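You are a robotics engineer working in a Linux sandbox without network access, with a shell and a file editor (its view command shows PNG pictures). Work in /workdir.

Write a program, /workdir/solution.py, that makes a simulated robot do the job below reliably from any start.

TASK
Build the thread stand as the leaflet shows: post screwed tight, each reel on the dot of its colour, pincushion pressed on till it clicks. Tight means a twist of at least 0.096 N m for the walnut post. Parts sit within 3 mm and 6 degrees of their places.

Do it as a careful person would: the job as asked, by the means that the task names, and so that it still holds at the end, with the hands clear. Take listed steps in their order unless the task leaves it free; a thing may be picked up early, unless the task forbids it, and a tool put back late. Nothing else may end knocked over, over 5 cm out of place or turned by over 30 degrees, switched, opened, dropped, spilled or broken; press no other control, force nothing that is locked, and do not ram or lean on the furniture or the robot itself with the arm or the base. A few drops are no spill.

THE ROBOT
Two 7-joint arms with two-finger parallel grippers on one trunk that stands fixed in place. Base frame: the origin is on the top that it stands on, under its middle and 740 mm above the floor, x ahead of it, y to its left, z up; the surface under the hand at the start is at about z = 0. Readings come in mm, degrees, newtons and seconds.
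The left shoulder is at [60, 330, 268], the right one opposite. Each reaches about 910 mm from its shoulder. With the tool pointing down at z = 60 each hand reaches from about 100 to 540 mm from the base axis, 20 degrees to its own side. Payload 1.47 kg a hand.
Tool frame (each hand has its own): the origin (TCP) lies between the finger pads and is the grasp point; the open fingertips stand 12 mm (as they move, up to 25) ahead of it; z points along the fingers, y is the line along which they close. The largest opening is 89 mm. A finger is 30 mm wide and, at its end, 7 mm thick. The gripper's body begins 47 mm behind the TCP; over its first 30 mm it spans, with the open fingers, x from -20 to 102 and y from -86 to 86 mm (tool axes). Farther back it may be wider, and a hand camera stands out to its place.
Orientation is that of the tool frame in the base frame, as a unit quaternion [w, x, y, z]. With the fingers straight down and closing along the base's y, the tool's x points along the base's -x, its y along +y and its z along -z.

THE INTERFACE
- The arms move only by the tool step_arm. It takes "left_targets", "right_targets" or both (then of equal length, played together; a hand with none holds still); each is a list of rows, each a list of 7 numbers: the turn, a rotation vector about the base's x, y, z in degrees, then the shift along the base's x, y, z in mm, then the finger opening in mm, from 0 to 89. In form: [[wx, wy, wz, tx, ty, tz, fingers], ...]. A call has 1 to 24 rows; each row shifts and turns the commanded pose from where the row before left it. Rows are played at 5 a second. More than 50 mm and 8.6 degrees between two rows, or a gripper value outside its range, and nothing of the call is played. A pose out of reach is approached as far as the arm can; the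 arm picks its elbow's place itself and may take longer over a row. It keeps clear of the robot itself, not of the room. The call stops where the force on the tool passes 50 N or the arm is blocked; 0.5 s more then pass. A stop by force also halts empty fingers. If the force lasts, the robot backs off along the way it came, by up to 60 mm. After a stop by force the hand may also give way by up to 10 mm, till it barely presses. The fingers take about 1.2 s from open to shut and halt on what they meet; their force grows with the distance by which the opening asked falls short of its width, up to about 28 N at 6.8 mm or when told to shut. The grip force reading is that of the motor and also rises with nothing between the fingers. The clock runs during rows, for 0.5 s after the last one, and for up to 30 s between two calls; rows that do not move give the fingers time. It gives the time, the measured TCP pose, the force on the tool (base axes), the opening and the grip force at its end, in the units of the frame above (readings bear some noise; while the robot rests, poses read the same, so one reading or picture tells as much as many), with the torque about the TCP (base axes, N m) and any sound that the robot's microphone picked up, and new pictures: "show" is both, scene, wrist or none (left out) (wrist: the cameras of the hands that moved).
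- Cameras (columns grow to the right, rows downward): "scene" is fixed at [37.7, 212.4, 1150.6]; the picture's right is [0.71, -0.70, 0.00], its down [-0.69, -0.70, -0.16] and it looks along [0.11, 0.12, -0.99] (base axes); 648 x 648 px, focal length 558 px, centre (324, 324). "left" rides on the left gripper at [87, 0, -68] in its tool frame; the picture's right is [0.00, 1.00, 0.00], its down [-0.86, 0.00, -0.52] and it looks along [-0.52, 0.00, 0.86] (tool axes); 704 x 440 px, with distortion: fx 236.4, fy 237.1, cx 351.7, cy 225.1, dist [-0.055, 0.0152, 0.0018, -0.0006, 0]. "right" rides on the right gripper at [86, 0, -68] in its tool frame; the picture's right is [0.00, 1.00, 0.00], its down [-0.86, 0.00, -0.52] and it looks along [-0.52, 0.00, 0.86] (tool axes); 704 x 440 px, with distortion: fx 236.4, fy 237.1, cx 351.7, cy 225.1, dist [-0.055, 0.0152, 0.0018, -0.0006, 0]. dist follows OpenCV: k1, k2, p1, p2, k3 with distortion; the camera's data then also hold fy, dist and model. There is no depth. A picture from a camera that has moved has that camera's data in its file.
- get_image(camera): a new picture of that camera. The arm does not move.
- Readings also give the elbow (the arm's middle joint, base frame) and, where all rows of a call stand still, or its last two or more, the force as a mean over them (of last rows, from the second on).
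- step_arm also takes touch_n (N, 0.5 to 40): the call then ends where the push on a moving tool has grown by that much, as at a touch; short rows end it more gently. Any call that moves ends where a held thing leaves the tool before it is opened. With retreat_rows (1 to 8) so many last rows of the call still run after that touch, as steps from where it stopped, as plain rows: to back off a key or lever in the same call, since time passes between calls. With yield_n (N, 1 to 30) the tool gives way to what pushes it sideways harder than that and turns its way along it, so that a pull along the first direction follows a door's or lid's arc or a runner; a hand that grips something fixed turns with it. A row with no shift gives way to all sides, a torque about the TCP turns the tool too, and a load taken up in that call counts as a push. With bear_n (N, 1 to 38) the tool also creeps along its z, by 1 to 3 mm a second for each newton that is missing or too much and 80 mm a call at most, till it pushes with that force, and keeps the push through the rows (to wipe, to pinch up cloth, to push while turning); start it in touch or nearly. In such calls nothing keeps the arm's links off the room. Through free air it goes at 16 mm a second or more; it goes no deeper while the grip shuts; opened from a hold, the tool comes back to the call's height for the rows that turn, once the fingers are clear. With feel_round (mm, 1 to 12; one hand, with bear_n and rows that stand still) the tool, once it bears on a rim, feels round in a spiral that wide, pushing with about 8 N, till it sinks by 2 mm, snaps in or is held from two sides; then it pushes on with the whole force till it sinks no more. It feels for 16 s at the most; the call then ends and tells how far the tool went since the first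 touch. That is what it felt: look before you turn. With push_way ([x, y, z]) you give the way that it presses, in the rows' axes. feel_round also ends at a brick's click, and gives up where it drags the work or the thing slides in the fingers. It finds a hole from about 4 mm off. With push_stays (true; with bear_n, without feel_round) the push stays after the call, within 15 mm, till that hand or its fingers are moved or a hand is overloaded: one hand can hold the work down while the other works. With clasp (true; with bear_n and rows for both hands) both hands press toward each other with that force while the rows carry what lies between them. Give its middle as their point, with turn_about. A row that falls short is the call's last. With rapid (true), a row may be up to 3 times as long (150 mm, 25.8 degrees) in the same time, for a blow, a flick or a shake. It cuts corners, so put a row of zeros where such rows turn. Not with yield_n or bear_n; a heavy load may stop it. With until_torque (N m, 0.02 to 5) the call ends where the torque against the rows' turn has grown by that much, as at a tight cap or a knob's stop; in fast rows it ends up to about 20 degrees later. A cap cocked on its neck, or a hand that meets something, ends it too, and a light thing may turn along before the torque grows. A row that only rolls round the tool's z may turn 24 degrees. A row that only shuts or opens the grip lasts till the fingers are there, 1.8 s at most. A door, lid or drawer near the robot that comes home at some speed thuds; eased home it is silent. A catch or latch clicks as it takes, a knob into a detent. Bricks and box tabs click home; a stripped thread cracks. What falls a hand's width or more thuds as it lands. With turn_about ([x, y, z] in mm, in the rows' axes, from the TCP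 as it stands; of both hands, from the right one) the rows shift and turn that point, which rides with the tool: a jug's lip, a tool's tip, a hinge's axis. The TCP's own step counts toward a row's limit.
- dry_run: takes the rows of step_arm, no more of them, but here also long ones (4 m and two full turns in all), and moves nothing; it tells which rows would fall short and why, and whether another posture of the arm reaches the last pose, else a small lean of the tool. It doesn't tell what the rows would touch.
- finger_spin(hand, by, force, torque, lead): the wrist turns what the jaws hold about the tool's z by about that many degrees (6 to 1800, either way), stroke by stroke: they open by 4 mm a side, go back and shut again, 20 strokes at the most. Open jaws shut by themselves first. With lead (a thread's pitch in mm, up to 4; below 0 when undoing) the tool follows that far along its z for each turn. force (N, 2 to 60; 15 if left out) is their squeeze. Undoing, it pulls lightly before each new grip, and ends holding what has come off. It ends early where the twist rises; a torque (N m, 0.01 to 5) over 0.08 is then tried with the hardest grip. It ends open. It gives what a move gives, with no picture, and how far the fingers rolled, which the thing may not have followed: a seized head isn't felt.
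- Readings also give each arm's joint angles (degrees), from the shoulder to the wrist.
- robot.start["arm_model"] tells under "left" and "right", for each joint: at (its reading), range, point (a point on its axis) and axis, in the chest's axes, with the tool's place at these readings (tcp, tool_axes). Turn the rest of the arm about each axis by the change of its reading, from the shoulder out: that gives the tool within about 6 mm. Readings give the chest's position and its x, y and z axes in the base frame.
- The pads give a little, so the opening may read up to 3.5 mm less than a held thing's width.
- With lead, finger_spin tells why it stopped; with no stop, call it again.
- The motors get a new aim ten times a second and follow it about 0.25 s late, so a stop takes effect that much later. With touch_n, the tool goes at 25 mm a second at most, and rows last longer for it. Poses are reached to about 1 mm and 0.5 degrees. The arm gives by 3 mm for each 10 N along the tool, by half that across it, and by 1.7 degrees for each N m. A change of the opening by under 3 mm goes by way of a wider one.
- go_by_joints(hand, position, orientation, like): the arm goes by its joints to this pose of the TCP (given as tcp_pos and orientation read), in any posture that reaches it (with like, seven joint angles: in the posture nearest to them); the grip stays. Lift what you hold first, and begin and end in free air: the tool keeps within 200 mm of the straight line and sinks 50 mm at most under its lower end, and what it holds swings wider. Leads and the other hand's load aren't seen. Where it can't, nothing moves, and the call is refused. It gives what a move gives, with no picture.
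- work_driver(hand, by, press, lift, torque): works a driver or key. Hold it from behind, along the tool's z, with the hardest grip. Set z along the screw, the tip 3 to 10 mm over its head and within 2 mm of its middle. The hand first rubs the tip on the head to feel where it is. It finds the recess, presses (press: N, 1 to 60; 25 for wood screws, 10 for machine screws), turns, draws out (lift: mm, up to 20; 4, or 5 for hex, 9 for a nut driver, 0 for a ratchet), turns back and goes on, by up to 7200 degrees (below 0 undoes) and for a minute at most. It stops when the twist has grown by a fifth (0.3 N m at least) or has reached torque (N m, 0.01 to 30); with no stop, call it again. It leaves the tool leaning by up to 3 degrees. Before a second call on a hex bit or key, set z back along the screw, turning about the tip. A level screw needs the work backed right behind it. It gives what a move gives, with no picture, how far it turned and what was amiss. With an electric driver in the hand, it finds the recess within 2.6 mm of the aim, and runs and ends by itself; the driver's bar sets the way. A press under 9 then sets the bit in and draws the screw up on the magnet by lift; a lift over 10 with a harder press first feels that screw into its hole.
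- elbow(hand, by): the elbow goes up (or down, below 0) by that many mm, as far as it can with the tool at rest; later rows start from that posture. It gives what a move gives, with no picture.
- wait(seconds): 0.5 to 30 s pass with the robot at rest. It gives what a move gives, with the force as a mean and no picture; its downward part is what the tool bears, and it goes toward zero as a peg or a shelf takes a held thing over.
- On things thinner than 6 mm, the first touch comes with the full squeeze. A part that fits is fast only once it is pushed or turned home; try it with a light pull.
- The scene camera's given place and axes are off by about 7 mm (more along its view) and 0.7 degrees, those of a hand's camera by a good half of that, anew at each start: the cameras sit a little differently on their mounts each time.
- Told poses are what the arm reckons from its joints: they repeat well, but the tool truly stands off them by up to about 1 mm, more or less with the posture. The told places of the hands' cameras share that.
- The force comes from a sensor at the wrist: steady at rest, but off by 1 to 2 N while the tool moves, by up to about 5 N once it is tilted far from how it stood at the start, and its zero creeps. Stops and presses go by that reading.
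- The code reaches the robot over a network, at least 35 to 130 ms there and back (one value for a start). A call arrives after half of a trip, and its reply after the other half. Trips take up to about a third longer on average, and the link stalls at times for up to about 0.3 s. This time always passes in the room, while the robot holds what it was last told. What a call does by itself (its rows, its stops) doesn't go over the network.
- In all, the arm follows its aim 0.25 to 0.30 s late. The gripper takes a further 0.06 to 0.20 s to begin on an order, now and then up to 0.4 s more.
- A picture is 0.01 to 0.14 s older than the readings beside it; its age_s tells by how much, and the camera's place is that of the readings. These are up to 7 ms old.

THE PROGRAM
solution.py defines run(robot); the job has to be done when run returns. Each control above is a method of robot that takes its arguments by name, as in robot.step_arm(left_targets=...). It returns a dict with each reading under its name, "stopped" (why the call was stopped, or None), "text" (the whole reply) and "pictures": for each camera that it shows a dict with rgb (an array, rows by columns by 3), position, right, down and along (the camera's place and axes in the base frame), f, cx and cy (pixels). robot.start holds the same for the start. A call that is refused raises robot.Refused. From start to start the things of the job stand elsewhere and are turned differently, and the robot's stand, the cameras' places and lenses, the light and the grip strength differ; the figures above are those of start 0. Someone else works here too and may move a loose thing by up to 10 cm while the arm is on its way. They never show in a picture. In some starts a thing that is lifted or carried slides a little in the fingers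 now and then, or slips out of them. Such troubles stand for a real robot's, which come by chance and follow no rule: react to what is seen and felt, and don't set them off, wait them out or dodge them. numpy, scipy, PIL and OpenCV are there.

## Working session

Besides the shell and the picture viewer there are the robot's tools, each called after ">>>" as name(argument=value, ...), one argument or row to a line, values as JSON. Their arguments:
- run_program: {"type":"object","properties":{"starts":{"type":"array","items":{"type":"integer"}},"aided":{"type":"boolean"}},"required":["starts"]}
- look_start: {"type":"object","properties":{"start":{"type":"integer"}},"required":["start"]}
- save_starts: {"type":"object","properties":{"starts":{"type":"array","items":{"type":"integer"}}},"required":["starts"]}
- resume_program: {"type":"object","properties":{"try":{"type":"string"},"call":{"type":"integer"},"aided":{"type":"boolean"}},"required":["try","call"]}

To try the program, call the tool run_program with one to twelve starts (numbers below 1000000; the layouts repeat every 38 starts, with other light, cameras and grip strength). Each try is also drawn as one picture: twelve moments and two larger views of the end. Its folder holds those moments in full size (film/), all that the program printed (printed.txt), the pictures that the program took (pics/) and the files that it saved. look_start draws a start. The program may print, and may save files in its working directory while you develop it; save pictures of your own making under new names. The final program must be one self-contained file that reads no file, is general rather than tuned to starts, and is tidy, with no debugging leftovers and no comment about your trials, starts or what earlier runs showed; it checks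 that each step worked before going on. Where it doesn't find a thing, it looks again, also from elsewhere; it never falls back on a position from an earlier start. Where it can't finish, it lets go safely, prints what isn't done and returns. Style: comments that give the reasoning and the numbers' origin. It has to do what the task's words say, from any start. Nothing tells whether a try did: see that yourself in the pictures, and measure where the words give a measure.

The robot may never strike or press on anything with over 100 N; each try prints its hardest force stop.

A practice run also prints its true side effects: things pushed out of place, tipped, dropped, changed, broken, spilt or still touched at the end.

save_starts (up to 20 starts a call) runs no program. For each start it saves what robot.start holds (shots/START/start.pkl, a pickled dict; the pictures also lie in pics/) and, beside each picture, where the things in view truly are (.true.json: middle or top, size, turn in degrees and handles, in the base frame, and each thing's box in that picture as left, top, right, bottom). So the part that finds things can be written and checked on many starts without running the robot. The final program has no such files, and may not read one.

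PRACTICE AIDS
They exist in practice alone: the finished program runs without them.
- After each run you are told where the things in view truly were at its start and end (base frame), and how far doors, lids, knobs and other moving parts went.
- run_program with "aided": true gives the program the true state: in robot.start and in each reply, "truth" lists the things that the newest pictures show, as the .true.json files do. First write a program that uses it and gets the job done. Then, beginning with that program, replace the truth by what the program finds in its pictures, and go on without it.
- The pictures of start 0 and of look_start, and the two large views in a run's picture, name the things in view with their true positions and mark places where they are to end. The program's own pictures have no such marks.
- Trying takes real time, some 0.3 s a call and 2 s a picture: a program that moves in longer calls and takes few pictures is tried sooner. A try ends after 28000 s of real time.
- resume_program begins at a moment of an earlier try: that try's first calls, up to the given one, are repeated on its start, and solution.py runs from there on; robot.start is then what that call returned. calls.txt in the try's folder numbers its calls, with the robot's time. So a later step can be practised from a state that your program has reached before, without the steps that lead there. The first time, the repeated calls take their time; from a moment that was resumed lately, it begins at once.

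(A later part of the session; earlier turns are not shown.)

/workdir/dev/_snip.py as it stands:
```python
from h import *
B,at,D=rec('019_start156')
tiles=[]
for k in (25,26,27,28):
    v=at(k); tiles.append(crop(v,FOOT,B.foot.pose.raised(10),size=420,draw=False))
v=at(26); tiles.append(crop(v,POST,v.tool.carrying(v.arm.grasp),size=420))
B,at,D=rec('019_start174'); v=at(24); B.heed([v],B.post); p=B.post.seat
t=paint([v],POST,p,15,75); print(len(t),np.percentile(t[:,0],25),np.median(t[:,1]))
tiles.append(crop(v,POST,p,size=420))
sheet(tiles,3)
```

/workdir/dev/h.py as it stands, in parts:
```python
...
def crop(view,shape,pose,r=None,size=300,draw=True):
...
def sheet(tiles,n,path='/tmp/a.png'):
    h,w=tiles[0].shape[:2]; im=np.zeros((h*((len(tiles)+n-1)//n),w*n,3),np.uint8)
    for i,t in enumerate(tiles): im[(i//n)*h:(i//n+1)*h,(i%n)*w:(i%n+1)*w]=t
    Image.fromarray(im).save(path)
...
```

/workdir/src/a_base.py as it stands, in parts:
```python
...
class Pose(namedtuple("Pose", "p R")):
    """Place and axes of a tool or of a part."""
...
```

View /tmp/a.png

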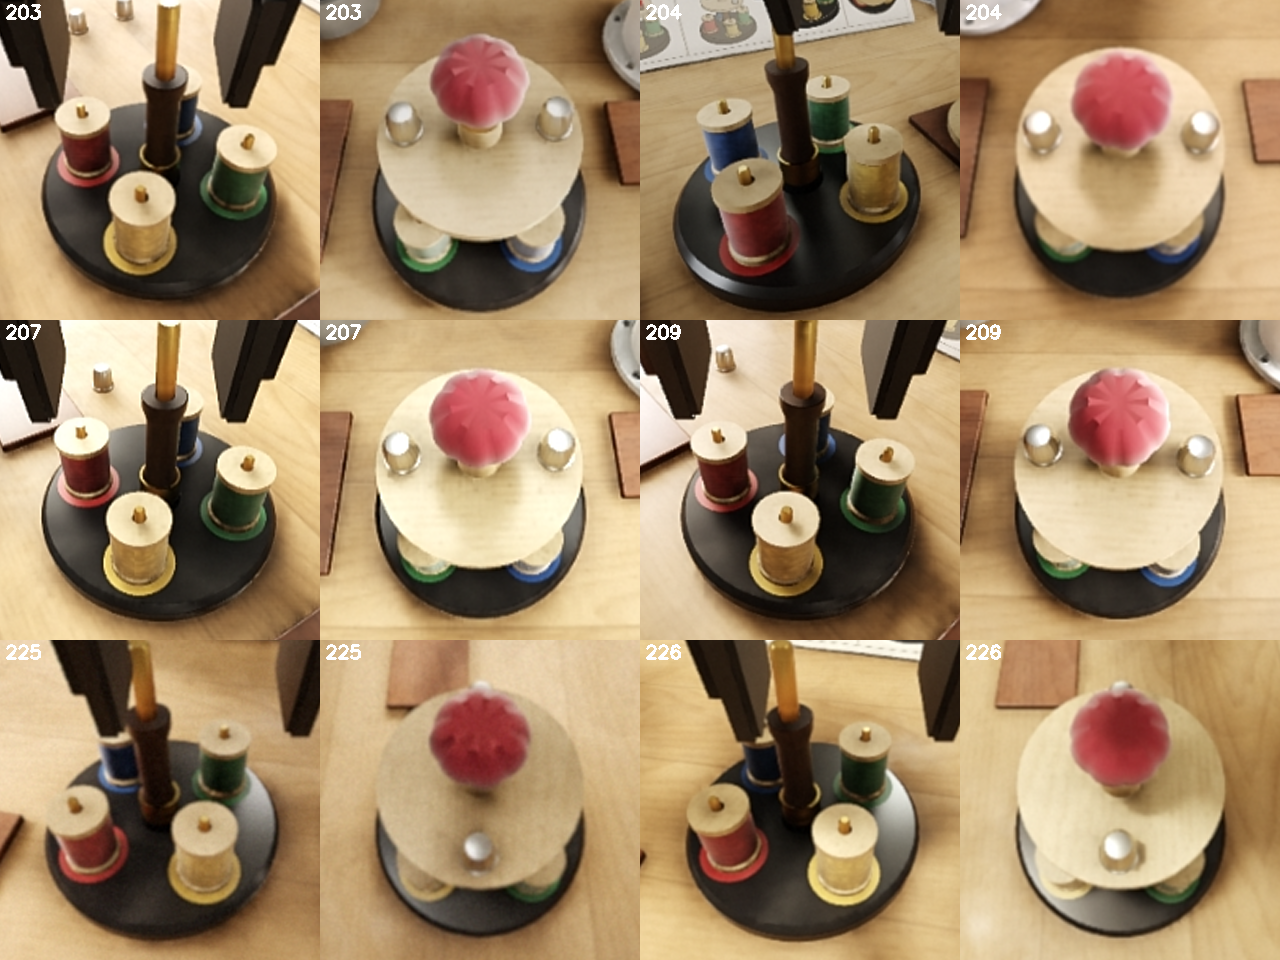

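```bash
cd /workdir; cat dev/run.sh; cat > /tmp/s.py <<'E'
B,at,D=rec('020_start204')
T=[]
for k in range(89,98):
    v=at(k)
    part=[p for p in B.parts if p.kind=='thimble'][1]
    pose=part.pose
    if pose is None:
        pose=Pose(np.array([272,-14,0.]),np.eye(3))
    im=crop(v,part.shape,pose,r=60,size=400)
    im=np.ascontiguousarray(im); cv2.putText(im,str(k),(5,20),0,.7,(255,255,255),2)
    T.append(im)
    print(k, v.arm.side, v.tool.p, part.pose and part.middle, part.pose and part.pose.axis)
sheet(T,3)
E
dev/run.sh < /tmp/s.py; grep -n -B12 -A8 "not where it was seen" runs/020_start209/log.txt runs/020_start226/log.txt | cut -c1-190
```

```text
#!/bin/bash
cd /workdir/dev; rm -f /tmp/a.png; (echo "from h import *"; cat) > _snip.py; python _snip.py
89 right [264.1 -75.8 259.4] None None
90 right [274.1 -12.4 140.5] [274.4  -12.79  16.56] [ 0. -0.  1.]
91 left [319.4  35.8  97.7] [270.8  -14.39   8.4 ] [ 0.69  0.71 -0.14]
92 left [330.   24.8  97.7] [271.6  -14.39   8.4 ] [ 0.82  0.55 -0.14]
93 left [287.   -4.9  39.3] [270.8  -13.59   8.4 ] [ 0.86  0.5  -0.14]
94 left [322.1  34.6  97.9] [270.   -12.79   8.4 ] [ 0.74  0.66 -0.14]
95 left [332.3  19.8  97.9] [271.6  -15.19   8.4 ] [ 0.86  0.5  -0.14]
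96 left [287.4  -5.1  38.5] [270.8  -12.79   8.4 ] [ 0.89  0.43 -0.14]
97 left [328.6  28.2  97.6] [270.   -11.99   8.4 ] [ 0.82  0.55 -0.14]
runs/020_start209/log.txt-127-560s #317 v53 grasp tier 0.80 0.80 24.00 [-0.1 0.3 0.1] [0.0 0.0 -0.0]
runs/020_start209/log.txt-128-560s #317 v53 stand foot 0.89 [-0.3 -0.6 0.0] [0.0 0.1 0.1]
runs/020_start209/log.txt-129-562s #319 v53 aim [-0.4 -0.2 40.1] [0.1 -0.0 0.3]
runs/020_start209/log.txt-130-567s #320 v53 slide tier [0.4 -0.0 0.7] [-0.1 -0.2 1.2] 24.00 stopped in row 23 (left hand): the force
runs/020_start209/log.txt-131-570s #323 v54 stand foot 0.80 [-0.0 0.6 -0.3] [0.0 0.0 0.0]
runs/020_start209/log.txt-132-570s #323 v54 sits tier 0.75 [0.7 0.1 -0.2] [-0.0 -0.0 -0.2]
runs/020_start209/log.txt-133-570s #324 v54 reach True r262 th-55 roll-15 t-10
runs/020_start209/log.txt-134-570s #325 v54 reach True r212 th1 roll-1 t-10
runs/020_start209/log.txt-135-570s #325 v54 plan thimble left True 16.00 1.58 r212 th1 roll-1 t-10
runs/020_start209/log.txt-136-576s #328 v55 examine thimble 0.70 0.63 [270.0 335.5 13.3] 0.00
runs/020_start209/log.txt-137-578s #330 v56 examine thimble 0.40 0.02 [269.5 335.5 12.5] 0.00
runs/020_start209/log.txt-138-578s #330 v56 found thimble  0.66 [277.2 264.9 11.2] 0.00 [0.0 0.0 0.0 0.0]
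runs/020_start209/log.txt:139:578s #330 v56 SETBACK the thimble is not where it was seen
runs/020_start209/log.txt-140-604s #342 v56 reach True r472 th72 roll-12 t0
runs/020_start209/log.txt-141-604s #343 v56 reach True r633 th70 roll-40 t-0
runs/020_start209/log.txt-142-604s #343 v56 plan thimble right True 16.00 0.87 r633 th70 roll-40 t-0
runs/020_start209/log.txt-143-608s #346 v57 examine thimble 0.36 0.37 [277.8 242.9 8.4] 98.00
runs/020_start209/log.txt-144-608s #346 v57 found thimble  0.68 [281.0 240.6 10.5] 0.00 [0.0 0.0 0.0 0.0]
runs/020_start209/log.txt:145:608s #346 v57 SETBACK the thimble is not where it was seen
runs/020_start209/log.txt-146-611s #348 v57 reach True r472 th72 roll-12 t0
runs/020_start209/log.txt-147-611s #349 v57 reach True r612 th69 roll-24 t-0
runs/020_start209/log.txt-148-611s #349 v57 plan thimble right True 16.00 0.93 r612 th69 roll-24 t-0
runs/020_start209/log.txt-149-616s #352 v58 examine thimble 0.67 0.60 [280.9 240.4 10.6] 0.00
runs/020_start209/log.txt-150-618s #354 v59 examine thimble 0.69 0.62 [280.9 240.9 11.1] 0.00
runs/020_start209/log.txt-151-621s #356 v59 grip thimble 18.80 [0.0 -0.9 0.3]
runs/020_start209/log.txt-152-624s #359 v59 reach True r472 th72 roll28 t-0
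runs/020_start209/log.txt-153-624s #359 v59 mount thimble r472 th72 roll28 t-0
--
runs/020_start226/log.txt-149-591s #339 v61 grasp thimble 0.81 0.81 18.00 [-0.2 -0.3 0.3] [0.0 -0.0 -0.0]
runs/020_start226/log.txt-150-591s #339 v61 stand tier 0.73 [-0.0 0.1 -0.6] [0.0 -0.0 0.0]
runs/020_start226/log.txt-151-593s #341 v61 aim [0.6 -0.3 16.9] [-0.1 -0.1 0.1]
runs/020_start226/log.txt-152-596s #342 v61 slide thimble [0.2 0.4 -0.9] [0.0 0.3 2.1] 18.00 
runs/020_start226/log.txt-153-599s #345 v62 stand tier 0.75 [-0.0 -0.2 -0.5] [0.0 0.0 0.8]
runs/020_start226/log.txt-154-599s #345 v62 sits thimble 0.62 [-0.1 -0.5 -0.0] [-0.0 0.0 -0.0]
runs/020_start226/log.txt-155-606s #351 v62 reach True r513 th30 roll-50 t-10
runs/020_start226/log.txt-156-606s #352 v62 reach True r216 th-1 roll1 t-10
runs/020_start226/log.txt-157-606s #352 v62 plan thimble right True 16.00 1.61 r216 th-1 roll1 t-10
runs/020_start226/log.txt-158-609s #355 v63 examine thimble 0.75 0.68 [273.3 -333.2 8.8] 0.00
runs/020_start226/log.txt-159-611s #357 v64 examine thimble 0.48 0.13 [273.0 -333.1 8.4] 0.00
runs/020_start226/log.txt-160-611s #357 v64 found thimble  0.73 [282.9 -398.6 11.0] 0.00 [0.0 0.0 0.0 0.0]
runs/020_start226/log.txt:161:611s #357 v64 SETBACK the thimble is not where it was seen
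runs/020_start226/log.txt-162-622s #364 v64 reach True r511 th30 roll-20 t0
runs/020_start226/log.txt-163-622s #365 v64 reach True r233 th-17 roll17 t-0
runs/020_start226/log.txt-164-622s #365 v64 plan thimble right True 16.00 1.54 r233 th-17 roll17 t-0
runs/020_start226/log.txt-165-625s #368 v65 examine thimble 0.68 0.68 [283.8 -406.3 10.8] 0.00
runs/020_start226/log.txt-166-627s #370 v66 examine thimble 0.79 0.76 [284.2 -406.4 12.0] 0.00
runs/020_start226/log.txt-167-630s #372 v66 grip thimble 18.70 [-0.2 0.0 0.1]
runs/020_start226/log.txt-168-632s #375 v66 reach True r511 th30 roll-50 t0
runs/020_start226/log.txt-169-632s #375 v66 mount thimble r511 th30 roll-50 t0
```

View /tmp/a.png

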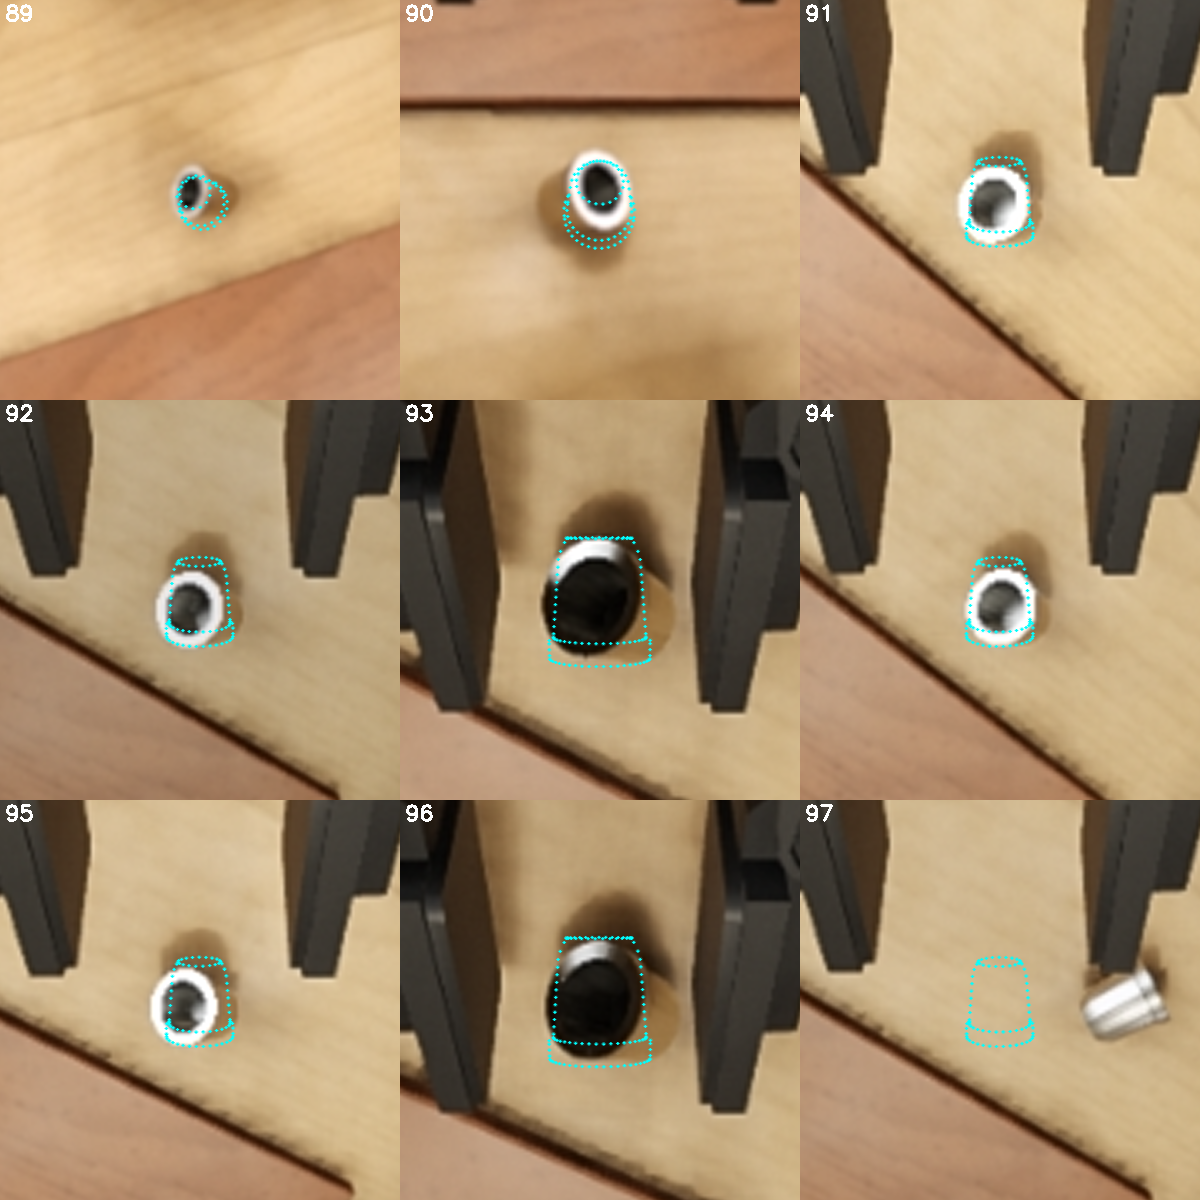

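```bash
cd /workdir; cat src/e_bench.py
```

```text
# ---------------------------------------------------------------- the bench and the ways over it

# width: between the pads. holds: the stretches of the axis that the pads may take, the best first.
# pinch: the height aimed at, which the fingertips pass by `depth`. ledge: what the fingers must stay above.
# lying: the axis' lean when it has fallen over. steady: a lean from which it surely falls upright,
# two thirds of the angle at which its middle would pass the edge of its base.
# wobble: how many degrees it may lean towards a pad, as they only touch it on a narrow rim.
# slack: how far it can slip down and still be caught; the post is, by its spigot.
Kind = namedtuple("Kind", "shape width holds pinch depth ledge lying steady wobble slack", defaults=(0.1, 0))
KINDS = {"foot": Kind(FOOT, 7, [(23, 33)], 29, 5, BOSS_TOP, None, 0),
         "post": Kind(POST, 23, [(60, 75), (22, 50), (0, 16)], 73.5, 12, 0, 90, 9, wobble=2.5, slack=40),
         "reel": Kind(REEL, 32, [(4, 42)], 32, 12, 0, 90, 24),
         "tier": Kind(TIER, 24, [(8, 25)], 18, 8, TIER_TOP, None, 18),
         "thimble": Kind(THIMBLE, 17, [(4, 19)], 13, 8, 0, 98, 28),
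         "pincushion": Kind(CUSHION, 44, [(22, 36)], 29, 11, 0, 70, 14)}
BOARD_TOP = 8.0
THREAD_START = 27.0     # the post's underside when it rests on the stud, four turns short of the boss
HIGH = 330.0            # the leaflet, the tallest thing on the table, stands 265 mm high
FINGER_ROOM = 16.0      # how much wider than a part the fingers stand when they come and go
CORNERED_ROOMS = (9, 17, 24, 31)    # the same, where a part has rolled against something and is taken anyhow
# The camera meets the table at a tilt of -30 degrees, the wrist at 66.
TILTS = (0, -10, 10, -18, 18, -28, 28, 40, 50, 60)
MID_TILT = 20
# An idle arm is swung out to its own side, with the hump of its shoulder away from the middle,
# and stretched so far that its upper arm does not lean back over the table. Till the clutter is
# charted, it stays near straight ahead, where the hump keeps behind and between the columns.
PARK_ANGLES, FIRST_PARK_ANGLE, PARK_RADIUS = {"left": 125, "right": 90}, 15, 500
INWARD = 75     # how far a raised arm can swing to the other side; the mast stands at 100 degrees
# Let go this far above its seat, a reel still has 19 mm of its peg to guide it down, and the hand
# stays above the post.
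EARLY = 30.0


class Part:
    """A part, and its place in the stand: at `place` in the frame of `base`, on a pin that stands `pin` higher."""

    def __init__(self, kind, base=None, place=None, pin=None, colour=None):
        self.kind, self.base, self.place, self.pin, self.colour = kind, base, place, pin, colour
        self.name = f"{colour} {kind}" if colour else kind
        self.form = KINDS[kind]
        self.shape = self.form.shape
        self.pose = None        # None while it is not known where it is
        self.last_seen = None   # where to begin looking for it then
        self.doubted = False    # whether it has only been glimpsed there
        self.surveys = 0        # how often the whole table has been searched for it
        self.room = FINGER_ROOM
        self.handled = False    # once it has been lifted, it may have fallen anywhere
        self.staged = False     # whether it has been put on a handy spot
        self.tint = np.zeros(4)     # how strongly a reel has shown each of the threads' colours
        self.fast = False       # whether it was heard to click, or has withstood a pull
        self.fitted = base is None

    @property
    def middle(self):
        return self.shape.middle(self.pose)

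    @property
    def lean(self):
        return angle_between(self.pose.axis, UP)

    @property
    def opening(self):
        return self.form.width + self.room

    @property
    def cornered(self):
        return self.room != FINGER_ROOM

    @property
    def seat(self):
        base = self.base.pose if self.base.fitted else self.base.seat
        return Pose(base.outward(self.place), base.R)

    @property
    def seated(self):
        """The task allows 3 mm and 6 degrees. Nothing can sink below its seat but the post, along its
        thread. The pincushion's lobes blur its place and hide its lean, but its click vouches for both."""
        off = self.middle - self.shape.middle(self.seat)
        if self.kind == "pincushion":
            return self.fast and np.linalg.norm(off) < 7
        spin = wrap(bearing(self.pose.R[:, 0]) - bearing(self.seat.R[:, 0]), 180) if self.kind == "tier" else 0
        return np.hypot(*off[:2]) < 3 and -9 < off[2] < 4 and max(self.lean, abs(spin)) < 5

    def lose(self, near):
        self.pose, self.last_seen, self.fitted, self.staged = None, near, False, False

    def girth(self, grasp, width):
        """How thick it is between the pads when it is held so."""
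        core = self.shape.skin[np.hypot(*self.shape.skin[:, :2].T) < self.form.width / 2 + 2]
        x, y, z = grasp.outward(core).T
        return 2 * np.abs(y[(np.abs(x) < 16) & (z < fingertip(width) + 1) & (z > fingertip(width) - 40)]).max(initial=0)

    def grasps(self):
        """Tool poses that hold the part, each with a cost. The fingers close square to its axis,
        unless it is cornered."""
        form, pose = self.form, self.pose
        if self.lean < 25 or self.kind == "tier":
            # However the tier leans, its disc only lets the fingers at the hub from along its axis.
            frames = [(swing(UP, pose.axis) @ tool_axes(azimuth, tilt), abs(tilt) / 25)
                      for azimuth in range(0, 360, 15) for tilt in (TILTS if self.lean < 25 else [0])]
            pinches = [(0, form.pinch, form.holds[0]), (0.3, form.pinch + 4, form.holds[0])]
        else:
            any_way = self.lean > 165 or self.cornered
            azimuths = range(0, 360, 15) if any_way else bearing(pose.axis) + np.array([0, 180])
            frames = [(tool_axes(azimuth, tilt), 0) for azimuth in azimuths for tilt in TILTS]
            pinches = [(0.3 * rank + 1.5 * (hold != form.holds[0]), np.mean(hold) + offset, hold)
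                       for hold in form.holds for rank, offset in enumerate((0, 3, -3, 6))]
        tip = fingertip(form.width)
        floor = max(self.shape.bottom(pose), 0) + form.ledge + 2.5
        for (axes, cost), (more, pinch, hold) in itertools.product(frames, pinches):
            tool = Pose(pose.outward(pinch * UP) + (form.depth - tip) * axes[:, 2], axes)
            tool = tool.raised(max(0, floor - tool.p[2] - tip * axes[2, 2] + 15 * abs(axes[2, 0])))
            x, _, z = tool.inward(pose.outward(np.arange(*hold)[:, None] * UP)).T
            covered = np.sum((np.abs(x) < 14) & (z < tip - 1) & (z > tip - 32))
            if self.cornered and self.girth(tool.inverse().carrying(pose), form.width) > self.opening - 6:
                continue
            if covered >= 4 and hand_bottom(tool, form.width) > floor - form.ledge - 1:
                yield cost + more + 4 / covered, tool

    def held_by(self, tool):
        """Its pose in the tool's frame. A reel's ends are alike, so the handier one counts as its top."""
        grasp = tool.inverse().carrying(self.pose)
        if self.kind == "reel" and grasp.axis @ tool_axes(0, MID_TILT)[2] < 0:
            return grasp.turned(turn(180 * grasp.R[:, 0]), self.shape.middle(grasp))
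        return grasp

    def mountings(self, grasp):
        """Tool poses that have the part, held so, in its seat or above it on its pin, each with a cost."""
        seat, tilt = self.seat, np.degrees(np.arctan2(grasp.axis[0], -grasp.axis[2]))
        # At a steep tilt the camera sees a part end on: the tier then hides the stand, and the post its own lean.
        if abs(grasp.axis[1]) > 0.2 or not -32 < tilt < (15 if self.kind in ("tier", "post") else 65):
            return []
        if self.kind == "tier":
            return [(0, seat.turned(turn(spin * UP), seat.p).carrying(grasp.inverse())) for spin in (0, 180)]
        frames = [tool_axes(azimuth, round(tilt)) for azimuth in range(0, 360, 10)]
        frames = [swing(axes @ grasp.axis, UP) @ axes for axes in frames]
        seated = [(0, Pose(seat.p - axes @ grasp.p, axes)) for axes in frames]
        return seated + [(1.2, tool.raised(EARLY)) for _, tool in seated if self.kind == "reel"]

    def settings(self, grasp, spot):
        """Tool poses that stand the part, held so, on the table, each with a cost. A part that is
        upside down is laid on its side, since the hand can't turn it farther at one go; so is one
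        that is held askew."""
        upright = MID_TILT + wrap(np.degrees(np.arctan2(grasp.axis[0], -grasp.axis[2])) - MID_TILT)
        tilt = round(np.clip(upright, min(TILTS), max(TILTS))) if abs(grasp.axis[1]) < 0.2 else 0
        lean = angle_between(tool_axes(0, tilt) @ grasp.axis, UP)
        if lean < self.form.steady + 1:
            cost = 3 * (lean / self.form.steady) ** 2
        elif self.lean > 140 and abs(lean - self.form.lying) < 25:
            cost = abs(lean - self.form.lying) / 10
        else:
            cost = 12
        ends = [self.shape.resting(spot, 0, tool_axes(azimuth, tilt) @ grasp.R) for azimuth in range(0, 360, 20)]
        tools = [end.carrying(grasp.inverse()) for end in ends]
        # Where the fingers would meet the table first, the part has to fall the rest of the way.
        fall = max(0, 1.5 - min(hand_bottom(tools[0], opening) for opening in (self.form.width, self.opening)))
        return [(cost + fall / 2, tool.raised(fall)) for tool in tools]


def box_gap(boxes, points):
    """The least distance between any of the boxes and any of the points."""
    lowest, highest = boxes[:, 0].min(axis=0), boxes[:, 1].max(axis=0)
    points = points[((points > lowest - 40) & (points < highest + 40)).all(axis=1), None]
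    outside = np.maximum(boxes[:, 0] - points, points - boxes[:, 1]).clip(0)
    return float(np.sqrt((outside ** 2).sum(axis=2).min(initial=40 ** 2)))


def arm_gap(arm, tool, boxes, points):
    """How near the hand, the wrist and the forearm (about 45 mm in radius) come to the points."""
    wrist, elbow, _ = arm.posture(tool)
    gap = box_gap(boxes, tool.inward(points))
    if wrist[2] > points[:, 2].max(initial=0) + 90:
        return gap
    return min(gap, cdist(wrist + np.linspace(0, 0.6, 4)[:, None] * (elbow - wrist), points).min(initial=99) - 45)


def bulk(arm):
    """The hand and its load, as boxes in the tool's frame."""
    boxes = hand_boxes(round(arm.opening))
    if not arm.load:
        return boxes
    skin = arm.grasp.outward(arm.load.shape.skin)
    return np.vstack([boxes, [[skin.min(axis=0), skin.max(axis=0)]]])


def hover(tool):
    """Where the hand stops on its way to a pose, to look: the fingers are then out of the line of sight."""
    return tool.shifted(40 * UP - 60 * tool.axis)


class Bench:
    """What is known to stand on the table, and how the arms can move among it."""

    def __init__(self, robot):
        self.robot = robot
        self.arms = [Arm(robot, side) for side in ("left", "right")]
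        self.foot = foot = Part("foot")
        self.post = Part("post", foot, THREAD_START * UP, STUD_TOP - THREAD_START)
        shoulder = BOSS_TOP + SHOULDER
        self.tier = tier = Part("tier", foot, shoulder * UP, SPIGOT_TOP - SHOULDER)
        self.cushion = Part("pincushion", tier, TIER.height * UP, SPIGOT_TOP - SHOULDER - TIER.height)
        reels = [Part("reel", foot, peg + FOOT_TOP * UP, PEG_TOP - FOOT_TOP, colour) for colour, peg in PEGS.items()]
        thimbles = [Part("thimble", tier, stub + TIER_TOP * UP, STUB_TOP - TIER_TOP) for stub in STUBS]
        self.parts = [foot, self.post, *reels, tier, *thimbles, self.cushion]   # in the leaflet's order
        self.top = self.bare = self.boards = self.clutter = np.zeros((0, 3))
        self.pillars = np.vstack([pillar.skin(14) for pillar in self.arms[0].pillars])
        self.snags = []     # poses on the way to which the hand met something that was not seen
        self.swings = dict.fromkeys(self.arms, FIRST_PARK_ANGLE)    # how far out each arm may swing

    def standing(self, without=None):
        """The parts that are known to be on the table or on the stand."""
        skip = [without] + [arm.load for arm in self.arms]
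        return [part for part in self.parts if part.pose and part not in skip]

    def things(self, without=None):
        return np.vstack([part.pose.outward(part.shape.skin) for part in self.standing(without)] + [self.boards])

    def hindrance(self, arm, tool, opening, things, wanted=12.0):
        """A cost for a pose: 0 when the arm is at ease and `wanted` mm clear of everything, infinite
        when it would touch something. Clutter is only roughly known, so it never rules a pose out."""
        cost = max(arm.strain(tool), arm.strain(hover(tool)))
        # With the elbow adrift, the wrist may hang on any side of the hand.
        wrist_height = tool.p[2] - WRIST_BEHIND * tool.axis[2] - WRIST_ASIDE * np.hypot(*tool.axis[:2])
        if cost == np.inf or hand_bottom(tool, opening) < 1 or wrist_height < 56:
            return np.inf
        boxes = hand_boxes(opening)
        near, own = arm_gap(arm, tool, boxes, things), box_gap(boxes, tool.inward(self.pillars))
        if min(near, own) < 1.5:
            return np.inf
        # A pose with nothing to spare would be ruled out by the least correction on the spot.
        cost += 2 * (min(near, own) < 2.5 or cost > 0.97)
        cost += 3 * sum(min(spread(snag.p, tool.p), spread(snag.p, hover(tool).p)) < 25
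                        and abs(snag.R[:, 1] @ tool.R[:, 1]) > 0.9 for snag in self.snags)
        return (cost + 3 * max(0, 1 - near / wanted) ** 2 + 3 * max(0, 1 - own / 30)
                + 6 * max(0, 1 - arm_gap(arm, tool, boxes, self.clutter) / 40))

    def ranked(self, arm, part, choices, things):
        """The (cost, tool pose) choices that are free of obstacles, best first."""
        costed = [(cost + self.hindrance(arm, tool, part.opening, things), tool) for cost, tool in choices]
        return sorted([choice for choice in costed if choice[0] < np.inf], key=lambda choice: choice[0])

    def mountings(self, arm, part, grasp):
        return self.ranked(arm, part, part.mountings(grasp), self.things(part))

    def spots(self, part):
        """Places on the bare table, ahead of the columns and well away from everything, from which an
        arm that can mount the part takes it with ease; the nearer ones first."""
        grasp = tool_pose((part.form.pinch + 12) * UP, 0).inverse()
        spins = range(0, 180, 30) if part.kind == "tier" else [0]
        grasps = [Pose(grasp.p, turn(spin * UP) @ grasp.R) for spin in spins]
        costs = [min([cost for grasp in grasps for cost, _ in self.mountings(arm, part, grasp)], default=np.inf)
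                 for arm in self.arms]
        builders = [arm for arm, cost in zip(self.arms, costs) if cost <= min(costs) + 1]
        grid = table_grid(20).reshape(-1, 3)
        radii = np.array([np.linalg.norm((grid - arm.shoulder)[:, :2], axis=1) for arm in builders])
        grid = grid[((radii > 270) & (radii < 570)).any(axis=0) & (grid[:, 0] > 130)]
        bare, reach = cKDTree(self.bare), part.shape.radius + 25
        for angle in range(0, 360, 45):
            grid = grid[bare.query(grid + reach * heading(angle))[0] < 4]
        others = np.vstack([self.things(part), self.pillars, self.clutter])
        room = cKDTree(others[:, :2]).query(grid[:, :2])[0] - part.shape.radius
        # A part that topples must not roll off the table.
        rim = cv2.convexHull(self.top[:, :2].astype(np.float32))
        room = np.minimum(room, [cv2.pointPolygonTest(rim, at[:2], True) - 70 for at in grid])
        order = np.argsort(np.linalg.norm(grid - part.middle, axis=1) + 6 * (75 - room).clip(0))
        return scattered(grid[order][room[order] > 25], 75)[:20]

    def settings(self, arm, part, grasp, spots):
        """Poses that set the held part down on one of the first spots that this arm can serve."""
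        def sequel(tool):
            """A part that is left lying must lie so that the hand can stand it up next."""
            end = tool.carrying(grasp)
            if angle_between(end.axis, UP) < 40:
                return 0
            pick = tool_pose([*part.shape.middle(end)[:2], 32], round(bearing(end.axis)), -18)
            return min(self.hindrance(arm, pick, part.opening, things), 9)

        things, found = self.things(part), []
        for spot in spots:
            choices = part.settings(grasp, spot)
            ranked = self.ranked(arm, part, [(cost + sequel(tool), tool) for cost, tool in choices], things)
            found += [(cost + spread(spot, part.middle) / 400, tool) for cost, tool in ranked[:2]]
            if sum(cost < min(choice[0] for choice in choices) + 2 for cost, _ in found) >= 6:
                break
        return sorted(found, key=lambda choice: choice[0])

    def transfers(self, arm, part, puts_for):
        """(cost, pick, put) for the ways in which this arm can take the part and put it somewhere,
        best first. puts_for(grasp) gives the ranked puts; grasps that differ only by a turn about the
        part's axis share them."""
        known, found = {}, []
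        for cost, pick in self.ranked(arm, part, part.grasps(), self.things(part)):
            if len(found) > 200 and cost > min(option[0] for option in found) + 2 or len(known) > 60:
                break
            grasp = part.held_by(pick)
            key = tuple(np.r_[grasp.p, 30 * (grasp.R.ravel() if part.kind == "tier" else grasp.axis)].round())
            if key not in known:
                known[key] = puts_for(grasp)
            found += [(cost + more, pick, put) for more, put in known[key]]
        return sorted(found, key=lambda option: option[0])

    def routes(self, arm, start, goal):
        """An empty hand stays high and a loaded one low, so that a part that slips out has not far to
        fall; but either may need the other way to get past the idle arm."""
        slack = arm.load.form.slack if arm.load else 0
        low, high = min(start.p[2] + slack, goal.p[2]), max(start.p[2], goal.p[2])
        for least in [high] if high - low < 30 else [low, high] if arm.load else [high, low]:
            yield self.route(arm, start, goal, least, slack)

    def route(self, arm, start, goal, least, slack):
        """Up, round and down again, at the least height at which hand and load pass over everything."""
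        things, boxes = np.vstack([self.things(), self.clutter]), bulk(arm)
        wanted = max(5, min(25, *(arm_gap(arm, pose, boxes, things) - 2 for pose in (start, goal))))

        def height(pose):
            for z in np.arange(least, max(least, HIGH + 60) + 1, 25)[::-1]:
                sunk = pose.raised(z - slack - pose.p[2])
                if arm_gap(arm, sunk, boxes, things) < wanted or lowest_corner(sunk, boxes) < 15:
                    return min(z + 25, max(least, HIGH + 60))
            return least

        stages = [start] + arm.arc(start, goal)
        heights = ndimage.maximum_filter1d([height(pose) for pose in stages], 3)
        heights[[0, -1]] = np.maximum(heights[[0, -1]], [start.p[2], goal.p[2]])
        # One climb and one descent, each by 40 mm a stage at most.
        steps = np.arange(len(stages))
        heights = (heights - 40 * np.abs(steps - steps[:, None])).max(axis=1)
        heights = np.minimum(np.maximum.accumulate(heights), np.maximum.accumulate(heights[::-1])[::-1])
        return through([start] + [pose.raised(z - pose.p[2]) for pose, z in zip(stages, heights)] + [goal]) or [goal]

    def reaches(self, arm, tool):
        """Whether the robot, which knows its own body best, can come down to this pose."""
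        return any(arm.manages(way + between(hover(tool), tool)) for way in self.routes(arm, arm.told, hover(tool)))

    def travel(self, arm, goal):
        """Goes to the pose if the robot finds a way free, and tells whether it did. Where there may
        be clutter it goes slowly, and no farther than to a touch."""
        way = next(filter(arm.manages, self.routes(arm, arm.told, goal)), None)
        if way is None:
            return False
        for wary, poses in itertools.groupby(way, lambda pose: arm_gap(arm, pose, bulk(arm), self.clutter) < 10):
            poses = list(poses)
            arm.trail += poses
            note("wary", len(poses)) if wary else None  #DEV
            if not arm.play(poses, **({"touch_n": 10} if wary else {})):
                self.snags.append(goal)
                raise Setback(f"the {arm.side} arm stopped on its way: {arm.stopped or 'it fell short'}")
        return True

    @staticmethod
    def ways_up(arm):
        """Ways to where the hand can swing freely: straight up and out, or first some way back as it came."""
        for back, lift in itertools.product(range(0, len(arm.trail) + 5, 5), (HIGH, 120, 60, 0)):
            corners = [pose.raised(np.clip(HIGH - pose.p[2], 0, lift)) for pose in [arm.told] + arm.trail[::-1][:back]]
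            here = arm.bearing(corners[-1].p)
            roll = np.clip(wrap(corners[-1].azimuth - here), -140, 140)
            ready = tool_pose(arm.around(np.clip(arm.radius(corners[-1].p), 330, 480), here, HIGH), here + roll)
            if arm.outward * here > -INWARD - 15:
                yield through([arm.told] + corners) + arm.arc(corners[-1], ready)

    def rise(self, arm, angle=None, radius=None):
        """Takes the hand up to where it can swing freely, then round to this bearing, and the arm
        into its plain posture."""
        def follow(way):
            if not arm.play(way) and arm.load:
                raise Setback(f"the {arm.side} arm stopped on its way up: {arm.stopped or 'it fell short'}")

        way = next(filter(arm.manages, self.ways_up(arm)), None)
        if way:
            follow(way)
        else:
            arm.line(arm.told.raised(max(HIGH - arm.told.p[2], 0)))
            here = arm.outward * max(arm.outward * arm.bearing(arm.told.p), -INWARD)
            if not any(arm.straighten(tool_pose(arm.around(400, here, z), here)) for z in (HIGH, HIGH + 100)):
                raise Setback(f"the {arm.side} arm finds no way up")
        arm.trail = []
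        if angle is not None:
            angle = arm.outward * max(arm.outward * angle, -INWARD)
            goal = tool_pose(arm.around(radius or arm.radius(arm.told.p), angle, HIGH), angle)
            if arm.drifted(8) and not arm.manages(arm.arc(arm.told, goal)):
                arm.straighten(arm.told)
            follow(arm.arc(arm.told, goal))
        if arm.drifted(8):
            arm.straighten(arm.told)

    def widen_swings(self):
        """The hump stands out by 130 mm to an arm's right, and is 50 mm in radius."""
        for arm in self.arms:
            for angle in range(FIRST_PARK_ANGLE, PARK_ANGLES[arm.side] + 1, 5):
                if cdist([arm.around(130, arm.outward * angle - 90, 240)], self.clutter).min(initial=99) < 65:
                    break
                self.swings[arm] = angle

    def parked(self, arm):
        return np.linalg.norm(arm.pose.p - arm.around(PARK_RADIUS, arm.outward * self.swings[arm], HIGH)) < 20

    def park(self, arm):
        if not self.parked(arm):
            self.rise(arm, arm.outward * self.swings[arm], PARK_RADIUS)

    def use(self, arm, point):
        """Gets the other arm out of the way, and this one ready to work at the point."""
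        for other in self.arms:
            if other is not arm:
                self.park(other)
        angle = arm.bearing(point)
        if arm.drifted(30) or abs(angle - arm.bearing(arm.told.p)) > 60:
            self.rise(arm, arm.outward * min(arm.outward * angle, self.swings[arm]))
```

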